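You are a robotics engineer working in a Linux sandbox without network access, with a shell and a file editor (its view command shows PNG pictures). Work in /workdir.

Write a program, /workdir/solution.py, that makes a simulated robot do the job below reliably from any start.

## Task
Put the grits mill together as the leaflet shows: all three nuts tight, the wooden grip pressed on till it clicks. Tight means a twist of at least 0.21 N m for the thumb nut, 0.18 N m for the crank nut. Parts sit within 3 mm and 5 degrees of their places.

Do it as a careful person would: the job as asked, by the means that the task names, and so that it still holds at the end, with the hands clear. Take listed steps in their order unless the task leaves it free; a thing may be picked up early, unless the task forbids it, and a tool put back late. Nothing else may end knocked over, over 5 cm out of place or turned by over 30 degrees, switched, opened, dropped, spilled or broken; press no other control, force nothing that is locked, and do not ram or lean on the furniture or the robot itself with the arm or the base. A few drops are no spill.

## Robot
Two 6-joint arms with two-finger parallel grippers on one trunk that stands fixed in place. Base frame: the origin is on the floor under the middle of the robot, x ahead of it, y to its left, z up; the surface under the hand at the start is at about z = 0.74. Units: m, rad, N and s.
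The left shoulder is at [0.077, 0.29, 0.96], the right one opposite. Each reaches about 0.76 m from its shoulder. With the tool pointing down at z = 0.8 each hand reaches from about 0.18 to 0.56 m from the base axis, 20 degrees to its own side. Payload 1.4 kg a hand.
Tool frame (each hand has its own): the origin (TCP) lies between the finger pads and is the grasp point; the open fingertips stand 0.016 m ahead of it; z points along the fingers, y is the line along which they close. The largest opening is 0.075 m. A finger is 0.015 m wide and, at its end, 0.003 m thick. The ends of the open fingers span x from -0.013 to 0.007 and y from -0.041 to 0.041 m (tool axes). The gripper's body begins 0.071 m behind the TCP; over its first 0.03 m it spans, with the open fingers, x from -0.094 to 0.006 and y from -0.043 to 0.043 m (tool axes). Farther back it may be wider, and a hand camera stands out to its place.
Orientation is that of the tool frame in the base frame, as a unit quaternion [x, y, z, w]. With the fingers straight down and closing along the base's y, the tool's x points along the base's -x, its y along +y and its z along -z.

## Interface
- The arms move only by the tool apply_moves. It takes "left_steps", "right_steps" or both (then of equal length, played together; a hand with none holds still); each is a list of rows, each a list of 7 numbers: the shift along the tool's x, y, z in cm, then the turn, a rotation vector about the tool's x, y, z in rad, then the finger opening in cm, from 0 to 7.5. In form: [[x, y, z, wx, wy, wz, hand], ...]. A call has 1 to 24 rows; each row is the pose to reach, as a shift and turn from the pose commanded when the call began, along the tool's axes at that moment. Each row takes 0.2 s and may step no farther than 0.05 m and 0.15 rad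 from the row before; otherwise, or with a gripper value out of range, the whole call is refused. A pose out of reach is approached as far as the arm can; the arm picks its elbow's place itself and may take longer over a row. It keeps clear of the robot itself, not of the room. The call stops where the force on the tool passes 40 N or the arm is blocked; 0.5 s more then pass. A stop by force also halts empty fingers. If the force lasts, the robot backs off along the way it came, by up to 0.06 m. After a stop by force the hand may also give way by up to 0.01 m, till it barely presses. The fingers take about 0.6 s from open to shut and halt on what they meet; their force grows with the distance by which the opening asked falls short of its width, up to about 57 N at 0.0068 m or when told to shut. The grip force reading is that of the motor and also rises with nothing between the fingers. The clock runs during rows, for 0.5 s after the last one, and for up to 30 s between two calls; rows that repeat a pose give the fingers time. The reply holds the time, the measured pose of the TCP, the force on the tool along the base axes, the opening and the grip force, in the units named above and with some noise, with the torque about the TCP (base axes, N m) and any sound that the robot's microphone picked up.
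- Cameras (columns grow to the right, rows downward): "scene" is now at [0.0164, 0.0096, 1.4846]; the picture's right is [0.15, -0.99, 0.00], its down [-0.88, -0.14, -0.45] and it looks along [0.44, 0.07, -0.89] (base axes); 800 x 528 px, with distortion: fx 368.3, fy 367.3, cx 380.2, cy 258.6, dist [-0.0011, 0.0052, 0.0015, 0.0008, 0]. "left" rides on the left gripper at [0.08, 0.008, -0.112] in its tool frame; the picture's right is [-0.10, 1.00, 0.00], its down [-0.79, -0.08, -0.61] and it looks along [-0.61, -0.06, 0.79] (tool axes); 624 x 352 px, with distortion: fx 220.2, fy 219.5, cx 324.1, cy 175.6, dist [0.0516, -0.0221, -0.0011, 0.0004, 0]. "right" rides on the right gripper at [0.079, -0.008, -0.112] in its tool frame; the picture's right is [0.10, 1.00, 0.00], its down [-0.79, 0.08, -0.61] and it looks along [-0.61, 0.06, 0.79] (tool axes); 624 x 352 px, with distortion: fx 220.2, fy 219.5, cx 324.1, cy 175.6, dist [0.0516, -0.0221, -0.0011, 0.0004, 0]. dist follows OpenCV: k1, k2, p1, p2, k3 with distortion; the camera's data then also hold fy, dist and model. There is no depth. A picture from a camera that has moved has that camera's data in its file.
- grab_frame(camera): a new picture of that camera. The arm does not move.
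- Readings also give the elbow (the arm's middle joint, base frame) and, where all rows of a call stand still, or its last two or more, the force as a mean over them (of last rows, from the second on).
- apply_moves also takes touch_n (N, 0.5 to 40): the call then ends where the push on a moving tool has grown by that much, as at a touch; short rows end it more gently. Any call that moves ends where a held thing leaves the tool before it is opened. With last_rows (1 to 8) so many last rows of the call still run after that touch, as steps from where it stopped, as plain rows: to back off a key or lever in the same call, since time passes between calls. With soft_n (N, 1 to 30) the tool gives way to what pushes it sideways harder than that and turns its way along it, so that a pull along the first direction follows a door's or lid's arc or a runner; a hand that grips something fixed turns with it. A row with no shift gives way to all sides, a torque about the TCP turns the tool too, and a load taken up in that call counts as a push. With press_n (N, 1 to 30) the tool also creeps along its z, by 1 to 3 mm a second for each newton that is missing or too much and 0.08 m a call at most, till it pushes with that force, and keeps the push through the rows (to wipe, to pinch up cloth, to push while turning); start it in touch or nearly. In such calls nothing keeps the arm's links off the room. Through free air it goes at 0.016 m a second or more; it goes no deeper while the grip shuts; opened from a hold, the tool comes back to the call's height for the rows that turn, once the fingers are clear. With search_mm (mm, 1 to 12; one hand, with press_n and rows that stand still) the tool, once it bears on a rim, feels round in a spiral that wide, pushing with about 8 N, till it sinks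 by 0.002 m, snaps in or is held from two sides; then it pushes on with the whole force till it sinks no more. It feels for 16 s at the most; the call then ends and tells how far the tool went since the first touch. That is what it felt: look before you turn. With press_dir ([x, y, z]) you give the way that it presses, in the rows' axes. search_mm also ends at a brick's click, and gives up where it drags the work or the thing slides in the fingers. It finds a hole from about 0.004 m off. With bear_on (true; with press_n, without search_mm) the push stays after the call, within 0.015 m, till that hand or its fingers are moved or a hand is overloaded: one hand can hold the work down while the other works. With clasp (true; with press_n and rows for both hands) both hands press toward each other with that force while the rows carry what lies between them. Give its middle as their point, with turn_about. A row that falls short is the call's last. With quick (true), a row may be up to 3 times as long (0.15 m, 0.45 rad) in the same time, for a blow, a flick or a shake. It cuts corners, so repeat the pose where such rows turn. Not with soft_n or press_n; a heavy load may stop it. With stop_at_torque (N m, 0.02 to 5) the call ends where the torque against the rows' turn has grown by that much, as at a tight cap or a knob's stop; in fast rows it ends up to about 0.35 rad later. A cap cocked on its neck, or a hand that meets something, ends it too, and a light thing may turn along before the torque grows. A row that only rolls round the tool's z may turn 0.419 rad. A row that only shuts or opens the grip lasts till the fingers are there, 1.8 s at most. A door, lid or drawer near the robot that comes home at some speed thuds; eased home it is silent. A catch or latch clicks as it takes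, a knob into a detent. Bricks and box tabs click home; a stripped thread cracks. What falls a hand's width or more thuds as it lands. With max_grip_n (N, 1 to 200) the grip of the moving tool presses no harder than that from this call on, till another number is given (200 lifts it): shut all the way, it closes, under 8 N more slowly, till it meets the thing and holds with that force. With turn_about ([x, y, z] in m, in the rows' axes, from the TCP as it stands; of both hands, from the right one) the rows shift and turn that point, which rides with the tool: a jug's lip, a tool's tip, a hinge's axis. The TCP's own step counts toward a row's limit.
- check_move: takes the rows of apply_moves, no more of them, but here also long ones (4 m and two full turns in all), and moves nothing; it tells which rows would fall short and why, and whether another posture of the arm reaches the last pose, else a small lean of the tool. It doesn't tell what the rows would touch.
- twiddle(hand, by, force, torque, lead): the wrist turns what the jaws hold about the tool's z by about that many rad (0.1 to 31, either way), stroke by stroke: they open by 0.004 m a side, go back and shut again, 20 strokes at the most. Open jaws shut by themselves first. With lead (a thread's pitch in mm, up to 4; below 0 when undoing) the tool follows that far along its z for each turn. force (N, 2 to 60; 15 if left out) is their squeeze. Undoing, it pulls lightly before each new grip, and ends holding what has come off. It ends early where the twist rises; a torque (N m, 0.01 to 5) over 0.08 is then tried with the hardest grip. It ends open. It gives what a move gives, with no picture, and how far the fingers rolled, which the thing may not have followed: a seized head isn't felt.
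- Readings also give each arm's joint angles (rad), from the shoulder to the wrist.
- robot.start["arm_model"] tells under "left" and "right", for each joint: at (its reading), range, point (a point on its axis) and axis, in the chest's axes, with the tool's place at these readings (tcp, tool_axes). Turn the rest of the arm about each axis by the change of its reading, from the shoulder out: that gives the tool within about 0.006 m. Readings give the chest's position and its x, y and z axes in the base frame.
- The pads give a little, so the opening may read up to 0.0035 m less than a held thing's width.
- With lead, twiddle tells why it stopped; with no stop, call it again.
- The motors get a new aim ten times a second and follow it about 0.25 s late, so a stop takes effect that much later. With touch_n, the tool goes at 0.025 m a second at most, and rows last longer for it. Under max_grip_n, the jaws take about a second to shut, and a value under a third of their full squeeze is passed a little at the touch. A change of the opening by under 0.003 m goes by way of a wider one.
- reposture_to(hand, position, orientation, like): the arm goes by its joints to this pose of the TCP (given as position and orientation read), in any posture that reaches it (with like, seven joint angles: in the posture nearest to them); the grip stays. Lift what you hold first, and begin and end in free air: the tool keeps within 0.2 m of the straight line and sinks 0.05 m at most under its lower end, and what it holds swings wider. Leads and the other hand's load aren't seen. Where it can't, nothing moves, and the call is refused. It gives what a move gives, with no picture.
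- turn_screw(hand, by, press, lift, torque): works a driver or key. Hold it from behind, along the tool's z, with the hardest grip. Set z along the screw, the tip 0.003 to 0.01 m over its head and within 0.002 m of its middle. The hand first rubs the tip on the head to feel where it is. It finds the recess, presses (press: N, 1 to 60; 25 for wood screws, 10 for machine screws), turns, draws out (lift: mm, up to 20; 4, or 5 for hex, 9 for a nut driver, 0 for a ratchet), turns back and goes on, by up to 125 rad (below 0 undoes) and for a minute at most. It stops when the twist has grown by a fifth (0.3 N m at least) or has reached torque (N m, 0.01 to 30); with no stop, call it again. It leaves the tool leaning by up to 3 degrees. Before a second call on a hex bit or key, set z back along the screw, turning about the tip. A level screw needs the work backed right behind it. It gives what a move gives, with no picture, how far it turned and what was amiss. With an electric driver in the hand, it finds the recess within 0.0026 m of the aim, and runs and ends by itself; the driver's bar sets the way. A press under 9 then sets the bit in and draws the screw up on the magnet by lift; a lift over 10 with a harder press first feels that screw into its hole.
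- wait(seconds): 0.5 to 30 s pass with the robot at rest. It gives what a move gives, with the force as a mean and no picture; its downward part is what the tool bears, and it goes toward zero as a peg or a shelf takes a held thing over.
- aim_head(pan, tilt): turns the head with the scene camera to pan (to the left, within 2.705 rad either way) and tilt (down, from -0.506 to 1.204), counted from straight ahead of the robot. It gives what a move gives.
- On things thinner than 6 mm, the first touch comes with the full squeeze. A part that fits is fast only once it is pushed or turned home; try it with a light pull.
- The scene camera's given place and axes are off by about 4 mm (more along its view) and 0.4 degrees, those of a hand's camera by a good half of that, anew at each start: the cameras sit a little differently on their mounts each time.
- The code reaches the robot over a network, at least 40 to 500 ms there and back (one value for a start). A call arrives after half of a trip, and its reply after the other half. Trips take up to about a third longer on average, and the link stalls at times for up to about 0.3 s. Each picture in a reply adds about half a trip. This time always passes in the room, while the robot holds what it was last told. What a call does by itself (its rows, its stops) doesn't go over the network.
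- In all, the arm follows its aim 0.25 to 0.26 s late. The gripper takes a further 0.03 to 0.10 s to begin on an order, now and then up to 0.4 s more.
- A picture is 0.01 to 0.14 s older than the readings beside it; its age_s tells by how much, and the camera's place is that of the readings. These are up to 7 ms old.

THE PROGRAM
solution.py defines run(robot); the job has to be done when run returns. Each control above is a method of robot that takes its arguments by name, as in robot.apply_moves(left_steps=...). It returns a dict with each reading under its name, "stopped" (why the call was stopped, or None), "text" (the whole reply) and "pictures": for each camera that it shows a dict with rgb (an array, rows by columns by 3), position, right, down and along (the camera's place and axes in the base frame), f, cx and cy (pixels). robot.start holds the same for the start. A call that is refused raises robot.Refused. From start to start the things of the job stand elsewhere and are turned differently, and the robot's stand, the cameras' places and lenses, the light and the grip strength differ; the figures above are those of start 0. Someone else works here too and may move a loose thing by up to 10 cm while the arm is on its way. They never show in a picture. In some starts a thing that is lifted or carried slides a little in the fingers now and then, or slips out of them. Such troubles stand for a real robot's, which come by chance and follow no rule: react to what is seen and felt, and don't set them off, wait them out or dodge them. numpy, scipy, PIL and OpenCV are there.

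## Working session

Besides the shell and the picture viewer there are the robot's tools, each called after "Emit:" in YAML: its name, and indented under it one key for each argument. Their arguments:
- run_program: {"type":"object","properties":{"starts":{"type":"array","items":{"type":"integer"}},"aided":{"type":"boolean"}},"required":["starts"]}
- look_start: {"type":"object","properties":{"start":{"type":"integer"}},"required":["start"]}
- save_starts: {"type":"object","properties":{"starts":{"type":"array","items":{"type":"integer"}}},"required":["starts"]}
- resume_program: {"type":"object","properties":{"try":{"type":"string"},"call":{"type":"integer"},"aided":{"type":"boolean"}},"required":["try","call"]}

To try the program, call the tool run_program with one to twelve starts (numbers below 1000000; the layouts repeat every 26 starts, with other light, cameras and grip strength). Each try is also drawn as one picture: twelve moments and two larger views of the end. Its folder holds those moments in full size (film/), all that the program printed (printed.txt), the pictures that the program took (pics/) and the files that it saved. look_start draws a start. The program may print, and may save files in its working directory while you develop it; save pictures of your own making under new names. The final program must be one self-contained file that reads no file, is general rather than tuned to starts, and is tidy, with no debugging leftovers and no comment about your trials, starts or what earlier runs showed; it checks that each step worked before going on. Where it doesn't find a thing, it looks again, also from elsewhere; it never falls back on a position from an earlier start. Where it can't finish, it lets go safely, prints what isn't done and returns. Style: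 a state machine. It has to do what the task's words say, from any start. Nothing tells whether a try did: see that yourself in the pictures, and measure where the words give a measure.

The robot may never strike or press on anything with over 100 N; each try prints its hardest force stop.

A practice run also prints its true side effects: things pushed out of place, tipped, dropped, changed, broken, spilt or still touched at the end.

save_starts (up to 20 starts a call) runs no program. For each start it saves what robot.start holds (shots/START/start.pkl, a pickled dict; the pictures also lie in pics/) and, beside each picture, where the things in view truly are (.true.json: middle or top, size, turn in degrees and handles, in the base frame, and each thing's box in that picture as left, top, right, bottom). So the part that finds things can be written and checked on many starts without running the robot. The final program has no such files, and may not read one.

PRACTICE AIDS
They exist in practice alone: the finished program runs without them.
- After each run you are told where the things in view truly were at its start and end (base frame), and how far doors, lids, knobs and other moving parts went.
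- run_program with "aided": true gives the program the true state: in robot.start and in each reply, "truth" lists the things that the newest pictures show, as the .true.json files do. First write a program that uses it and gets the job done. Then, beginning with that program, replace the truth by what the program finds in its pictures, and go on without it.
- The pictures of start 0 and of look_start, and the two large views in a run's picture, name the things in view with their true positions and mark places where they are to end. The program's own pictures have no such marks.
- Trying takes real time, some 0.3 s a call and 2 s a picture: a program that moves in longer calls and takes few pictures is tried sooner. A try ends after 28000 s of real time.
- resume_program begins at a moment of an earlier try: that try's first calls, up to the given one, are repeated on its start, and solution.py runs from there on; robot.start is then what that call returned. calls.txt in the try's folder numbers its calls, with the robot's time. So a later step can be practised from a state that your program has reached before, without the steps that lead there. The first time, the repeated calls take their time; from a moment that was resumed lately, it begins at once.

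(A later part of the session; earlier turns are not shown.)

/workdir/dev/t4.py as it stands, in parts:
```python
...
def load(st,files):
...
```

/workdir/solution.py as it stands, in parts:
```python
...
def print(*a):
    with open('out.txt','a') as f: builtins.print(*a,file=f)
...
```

View /workdir/start0/pics/000_scene.png

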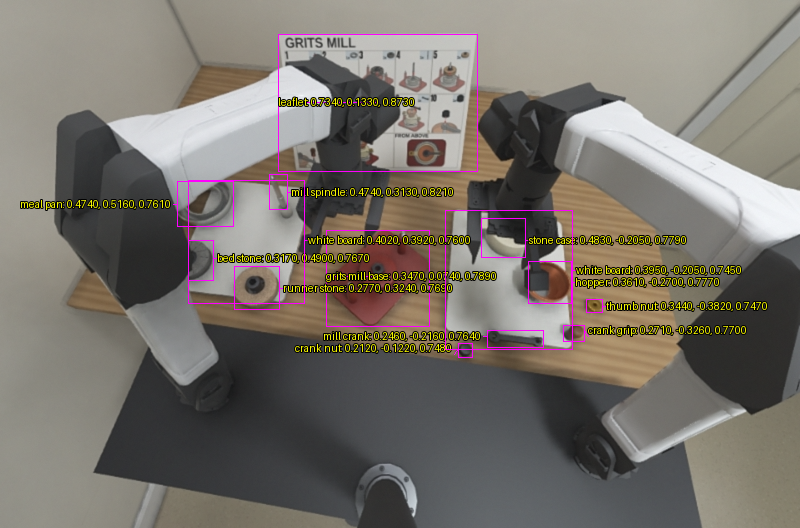

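View /workdir/v/lay.png

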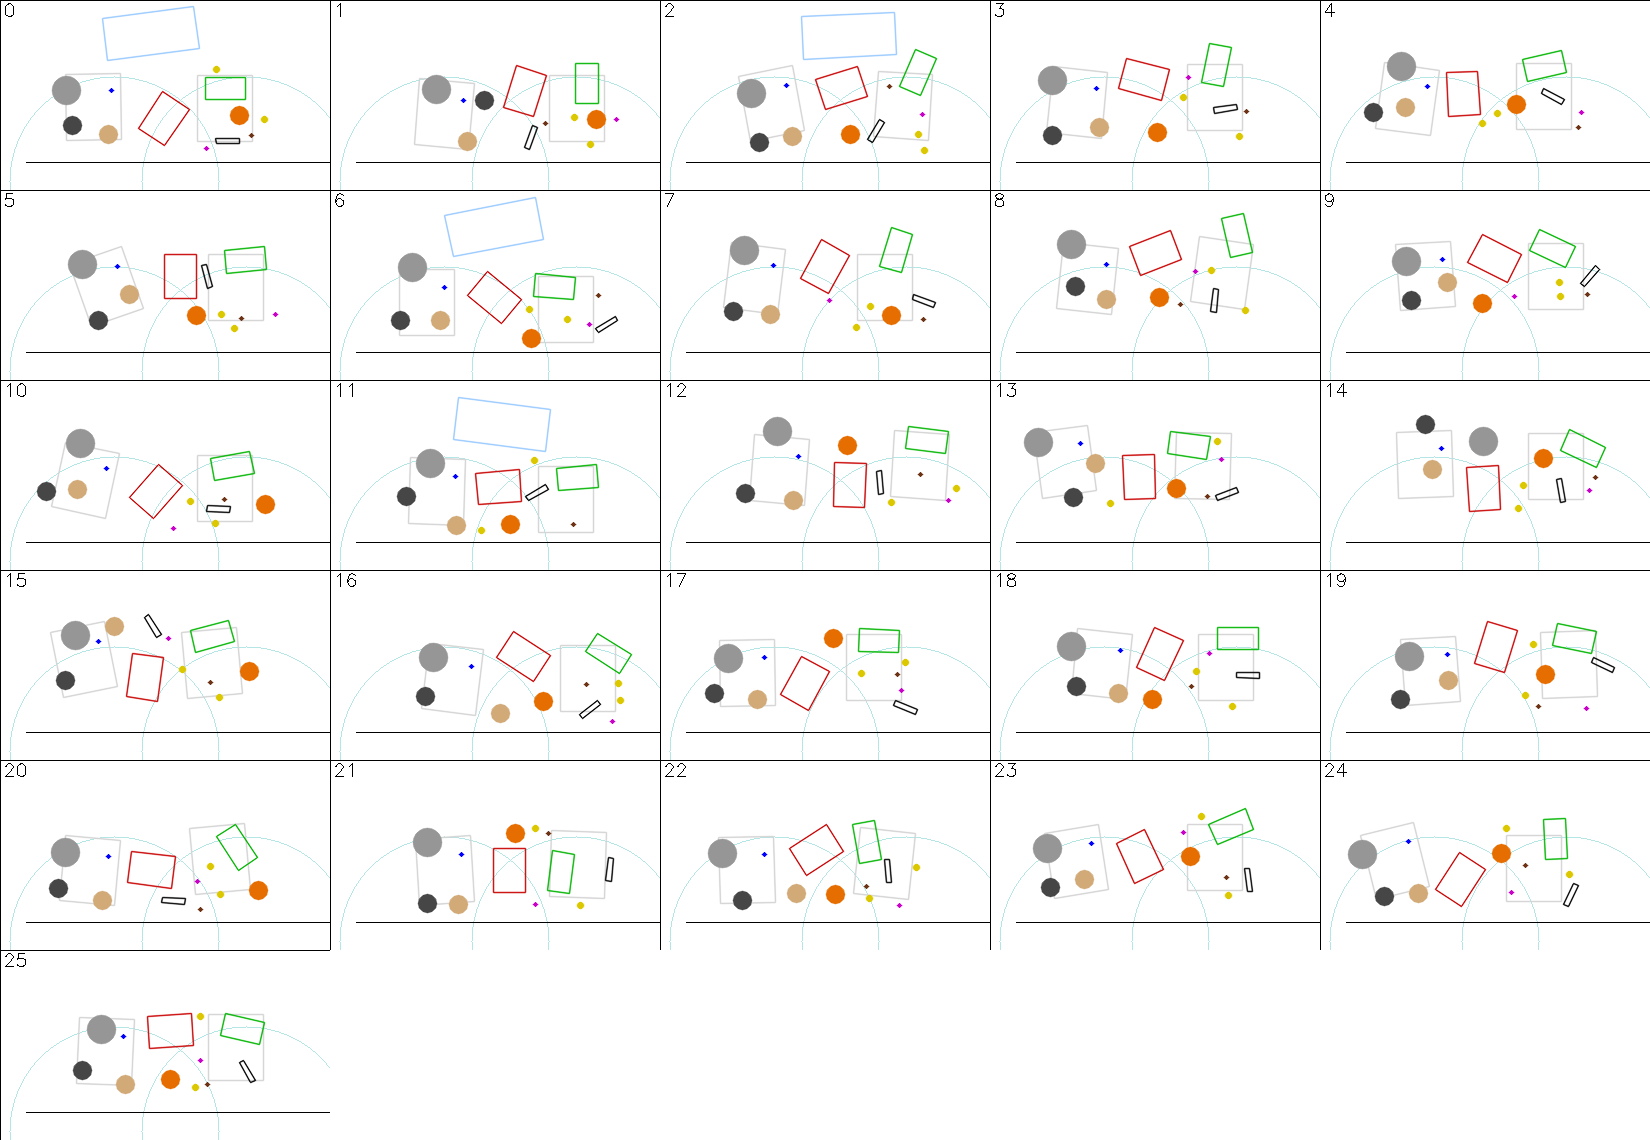

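```bash
cd /workdir; ls runs/008_start19 runs/007_start17; cut -c1-230 runs/008_start19/printed.txt | head -40; grep -n "runner" -A3 runs/009_start0/out.txt | sed -e 's/  */ /g' | cut -c1-150 | tail -32
```

```text
runs/007_start17:
calls.txt
film
film.png
log.pkl
out.txt
pics
printed.txt
solution.py

runs/008_start19:
calls.txt
film
film.png
log.pkl
out.txt
pics
printed.txt
solution.py
191- >> apply_moves left joints allow a turn about the tool's z of: [2.618, -1.571]
192-l t 146.9 p [0.3478 0.07 0.8425] err [-1. 0.6 -2.4] dq [ 3. 7. -0. 1. 5. 2.] F [0.4, 0.6, -5.3] [-0.02, -0.02, -0.01] g 0.0277 57.7 
193: truth runner stone ([0.346, 0.074, 0.818], -46.0, 0, [0.799, 0.837])
194- truth mill spindle ([0.346, 0.074, 0.832], -112.0, 0, [0.76, 0.903])
195- >> apply_moves left joints allow a turn about the tool's z of: [2.618, -1.396]
196-l t 148.3 p [0.3478 0.0705 0.8422] err [-1.6 0.8 -2.7] dq [0. 8. 1. 2. 2. 0.] F [1.9, -1.6, -2.8] [-0.06, -0.01, -0.05] g 0.0277 56.8 
197: truth runner stone ([0.346, 0.074, 0.818], -38.0, 0, [0.799, 0.837])
198- truth mill spindle ([0.346, 0.074, 0.832], -105.0, 0, [0.76, 0.903])
199- >> apply_moves left joints allow a turn about the tool's z of: [2.793, -1.396]
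200-l t 149.6 p [0.3478 0.0705 0.8421] err [-2.2 0.4 -2.8] dq [ 3. 9. -0. 4. 1. 0.] F [3.2, -2.3, -1.6] [-0.02, 0.02, -0.02] g 0.0277 57.3 
201: truth runner stone ([0.346, 0.074, 0.818], -30.0, 0, [0.798, 0.837])
202- truth mill spindle ([0.346, 0.073, 0.832], -97.0, 0, [0.76, 0.903])
203- >> apply_moves left joints allow a turn about the tool's z of: [2.967, -1.222]
204-l t 151.0 p [0.3481 0.0711 0.8419] err [-2.4 0.5 -3. ] dq [ 3. 6. 4. -1. 0. 2.] F [0.8, -1.6, -1.8] [-0.05, 0.0, 0.01] g 0.0277 56.6 
205: truth runner stone ([0.346, 0.074, 0.818], -22.0, 0, [0.798, 0.837])
206- truth mill spindle ([0.346, 0.074, 0.832], -88.0, 0, [0.76, 0.903])
207- >> apply_moves left joints allow a turn about the tool's z of: [3.142, -1.047]
208-l t 152.4 p [0.3483 0.0709 0.8419] err [-2.7 -0.2 -3. ] dq [ 4. 9. -0. 3. 1. 1.] F [0.1, -1.0, -5.4] [-0.06, 0.0, 0.0] g 0.0277 56.8 
209: truth runner stone ([0.346, 0.074, 0.818], -14.0, 1, [0.798, 0.837])
210- truth mill spindle ([0.346, 0.073, 0.832], -81.0, 1, [0.76, 0.903])
211- >> apply_moves left joints allow a turn about the tool's z of: [3.316, -0.873]
212-l t 153.8 p [0.3486 0.0712 0.8417] err [-2.7 -0.5 -3.2] dq [ 5. 12. -3. 6. -2. 2.] F [0.6, -1.3, -3.8] [-0.05, -0.03, -0.04] g 0.0277 57.5 
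213: truth runner stone ([0.347, 0.074, 0.817], -6.0, 1, [0.798, 0.837])
214- truth mill spindle ([0.347, 0.073, 0.832], -73.0, 1, [0.76, 0.903])
215- >> apply_moves left joints allow a turn about the tool's z of: [3.316, -0.873]
216-l relax t 154.7 p [0.3479 0.0701 0.8409] err [-0.7 -0.9 -0.5] dq [ 1. 1. 0. -2. -2. 2.] F [-0.3, 0.7, -2.5] [-0.04, -0.02, -0.01] g 0.0277 57.2 
--
219: truth runner stone ([0.347, 0.074, 0.813], -6.0, 0, [0.794, 0.832])
220- >> apply_moves left joints allow a turn about the tool's z of: [3.316, -0.873]
221-l t 157.5 p [0.3475 0.07 0.9614] err [-0.1 0.2 0.5] dq [-0. -4. 3. -4. -0. -4.] F [-0.2, -1.0, 0.2] [-0.02, -0.01, -0.03] g 0.0394 0.1 
222: truth runner stone ([0.347, 0.074, 0.813], -6.0, 0, [0.794, 0.832])
223- truth grits mill base ([0.347, 0.074, 0.789], -34.0, 0, [0.74, 0.837])
```

```bash
cd /workdir; sed -e 's/  */ /g' runs/008_start19/out.txt | grep -v "joints allow" | cut -c1-200 | head -30; grep -n "def main" -A25 runs/008_start19/solution.py | cut -c1-220; python - <<'E'
import pickle
s=pickle.load(open('/workdir/shots/3/start.pkl','rb')); print([k for k in s], {k:(v if k!='rgb' else 0) for k,v in s['pictures']['left'].items()}, s['head pan, tilt'])
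E
```

```text
r t 1.6 cmd [ 0.3 -0.4 0.95] err [-0.4 -2.6 5.5] [-0.3 -0.5 0.1] F [-0.6, -1.0, 0.7] [-0.02, 0.01, 0.0] g 0.075 0.1 
0.26 0 0 0.88 every row is in reach
0.26 0 0.2 0.74 right hand would fall short: row 2 (row 2: the arm would meet the robot's body; short by 0.018 m and 0.0 rad; no clear posture reaches the last pose from here; it does wi
0.26 0 -0.4 0.64 every row is in reach
0.26 1.57 0 0.88 every row is in reach
0.26 1.0 0 0.86 every row is in reach
0.24 0 0 0.83 every row is in reach
0.24 0 0.2 0.68 right hand would fall short: row 2 (row 2: the arm would meet the robot's body; short by 0.026 m and 0.0 rad; no clear posture reaches the last pose from here; it does wi
0.24 0 -0.4 0.7 every row is in reach
0.24 1.57 0 0.85 every row is in reach
0.24 1.0 0 0.89 every row is in reach
0.22 0 0 0.77 every row is in reach
0.22 0 0.2 0.63 right hand would fall short: row 2 (row 2: the arm would meet the robot's body; short by 0.032 m and 0.0 rad; no clear posture reaches the last pose from here; it does wi
0.22 0 -0.4 0.75 every row is in reach
0.22 1.57 0 0.79 right hand would fall short: row 2 (row 2: the arm would meet the robot's body; short by 0.008 m and 0.0 rad; no clear posture reaches the last pose from here; it does wi
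0.22 1.0 0 0.83 every row is in reach
0.2 0 0 0.7 every row is in reach
0.2 0 0.2 0.58 right hand would fall short: row 2 (row 2: the arm would meet the robot's body; short by 0.039 m and 0.0 rad; no clear posture reaches the last pose from here; it does wi
0.2 0 -0.4 0.8 every row is in reach
0.2 1.57 0 0.75 right hand would fall short: row 2 (row 2: the arm would meet the robot's body; short by 0.029 m and 0.0 rad; no clear posture reaches the last pose from here; it does wi
0.2 1.0 0 0.78 right hand would fall short: row 2 (row 2: the arm would meet the robot's body; short by 0.022 m and 0.0 rad; no clear posture reaches the last pose from here; it does wi
0.18 0 0 0.65 every row is in reach
0.18 0 0.2 0.53 right hand would fall short: row 2 (row 2: the arm would meet the robot's body; short by 0.046 m and 0.0 rad; no clear posture reaches the last pose from here; it does wi
0.18 0 -0.4 0.85 every row is in reach
0.18 1.57 0 0.71 right hand would fall short: row 2 (row 2: the arm would meet the robot's body; short by 0.05 m and 0.0 rad; no clear posture reaches the last pose from here)
0.18 1.0 0 0.73 right hand would fall short: row 2 (row 2: the arm would meet the robot's body; short by 0.042 m and 0.0 rad; no clear posture reaches the last pose from here)
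l t 5.2 cmd [0.36 0.2 0.95] err [-1.1 -3.6 -1.6] [-0.5 1.5 0.3] F [1.6, -0.8, 1.2] [-0.02, 0.03, 0.04] g 0.075 0.0 
l t 7.4 cmd [0.4614 0.0408 0.885 ] err [-1.2 6. 2.8] [0.5 0.6 1.3] F [-1.8, 1.2, 0.4] [0.03, 0.04, 0.0] g 0.0503 0.1 
l t 8.9 cmd [0.4614 0.0408 0.785 ] err [3.3 1.4 8. ] [0. 0. 1.] F [0.8, 0.3, 0.3] [-0.02, 0.05, 0.05] g 0.0503 0.0 
l shut t 10.2 cmd [0.4614 0.0408 0.785 ] err [-2.3 -8.6 8.2] [-1.3 0.3 -1. ] F [-0.5, -0.4, 2.9] [0.04, 0.11, -0.07] g 0.0184 60.2 
84:def main(robot):
85-    L=Arm(robot,'left'); R=Arm(robot,'right'); AR=[L,R]
86-    tr={t['name']:t for t in robot.start['truth'][::-1]}
87-    def tt(r,n): print('   truth',[(t['centre'],t['yaw'],t['tilt']) for t in truth(r,n)])
88-    b=tr['grits mill base']
89-    R.go(down([0.3,-0.4,0.95]))
90-    for x in (0.26,0.24,0.22,0.2,0.18):
91-        for yaw,pit in ((0,0),(0,0.2),(0,-0.4),(1.57,0),(1.0,0)):
92-            T=down([x,-0.1,0.76],yaw,pit); U=down([0.3,-0.1,0.8],yaw,pit); rows=[]
93-            for V in (U,T): D=np.linalg.inv(R.cmd)@V; rows.append([float(x) for x in [*(D[:3,3]*100),*rv(D),4]])
94-            print(x,yaw,pit,round(margin('right',T),2),robot.check_move(right_steps=rows)['text'][:170].replace('\n',' '))
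95-    c=np.array(b['centre']); u=rz(np.radians(b['yaw']))[:,0]*0.078; p=c+u*np.sign(u[1]); p[2]=0.785; yaw=np.arctan2(p[1]-0.3,p[0]-0.06)
96-    L.go(down([0.36,0.2,0.95],0,0.3)); L.go(down(p+[0,0,0.1],yaw,0.8),w=5); L.go(down(p,yaw,0.8)); L.go(L.cmd,w=0,tag='shut'); L.pic('post')
97-    for i in range(7): L.by([-0.022,0.004,0],v=0.005); tt(L.r,'grits mill base')
98-    L.pic('post'); L.go(pose(L.r,'left')); L.go(L.cmd,w=5); L.by([0,0,0.12])
99-    T=down([0.36,0.25,0.95],0,0.3)
100-    r=robot.reposture_to(hand='left',position=T[:3,3].tolist(),orientation=Rot.from_matrix(T[:3,:3]).as_quat().tolist()); L.r=r; L.cmd=T; L.show('repost'); L.by([0.03,0,0]); L.by([-0.03,0,0])
101-    R.go(down([0.45,-0.33,0.8],0,0.18),w=0); R.go(down([0.45,-0.33,0.765],0,0.18))
102-    for i in range(7): R.by([0,0,-0.008])
103-    R.by([0,0,0.15])
['stopped', 'text', 't', 'left_position', 'left_orientation', 'left_wrist_force', 'left_torque', 'left_grip_width', 'left_grip_force', 'left_joint angles', 'left_elbow', 'right_position', 'right_orientation', 'right_wrist_force', 'right_torque', 'right_grip_width', 'right_grip_force', 'right_joint angles', 'right_elbow', 'chest position', 'chest axes', 'head pan, tilt', 'pictures', 'arm_model'] {'position': array([0.232 , 0.2525, 1.1146]), 'right': array([ 0.1024,  0.9947, -0.0064]), 'down': array([ 0.7858, -0.0769,  0.6138]), 'along': array([ 0.6101, -0.068 , -0.7894]), 'f': 220.2, 'cx': 324.1, 'cy': 175.6, 'fy': 219.5, 'dist': array([ 0.0516, -0.0221, -0.0011,  0.0004,  0.    ]), 'model': 'radial', 'age_s': 0.041, 'rgb': 0} [0.328, 0.979]
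```

```bash
cd /workdir; sed -e 's/  */ /g' runs/008_start19/out.txt | grep -v "joints allow" | cut -c1-170 | sed -n 31,44p; cat runs/008_start19/printed.txt | head -5
```

```text
l t 12.1 cmd [0.4394 0.0448 0.785 ] err [ 16.3 -14.7 9.8] [-3.5 -2.9 -1.1] F [6.0, -3.7, 0.1] [-0.09, 0.2, -0.16] g 0.0184 59.8 
 truth [([0.536, 0.018, 0.789], -17.0, 0)]
l t 13.9 cmd [0.4174 0.0488 0.785 ] err [ 29.8 -15.3 11.2] [-4.6 -5.1 0.8] F [14.1, -8.1, -3.3] [-0.27, 0.11, -0.08] g 0.0184 59.9 
 truth [([0.53, 0.022, 0.789], -17.0, 0)]
l t 15.7 cmd [0.3954 0.0528 0.785 ] err [ 33.2 -10.2 11.7] [-4.5 -5.1 2.9] F [14.9, -5.7, -5.2] [-0.41, 0.06, -0.04] g 0.0188 60.5 
 truth [([0.512, 0.032, 0.789], -18.0, 0)]
l t 17.5 cmd [0.3734 0.0568 0.785 ] err [34.6 -7.7 12.1] [-4.7 -5. 4.1] F [13.2, -3.7, -5.0] [-0.52, 0.15, 0.02] g 0.0188 60.0 
 truth [([0.492, 0.04, 0.789], -17.0, 0)]
l t 19.3 cmd [0.3514 0.0608 0.785 ] err [33.9 -6.8 12.5] [-4.6 -4.7 4.7] F [13.3, -3.8, -5.6] [-0.61, 0.04, 0.13] g 0.0188 60.0 
 truth [([0.471, 0.047, 0.789], -15.0, 0)]
l t 21.1 cmd [0.3294 0.0648 0.785 ] err [34.7 -7.1 13.1] [-4.6 -4.8 5.3] F [13.6, -3.1, -10.0] [-0.56, 0.13, 0.06] g 0.0188 59.6 
 truth [([0.451, 0.053, 0.789], -13.0, 0)]
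l t 22.9 cmd [0.3074 0.0688 0.785 ] err [34.4 -8.3 13.8] [-4.9 -4.5 5.7] F [13.7, -2.3, -10.1] [-0.64, 0.21, 0.12] g 0.0188 59.3 
 truth [([0.43, 0.058, 0.789], -12.0, 0)]
```

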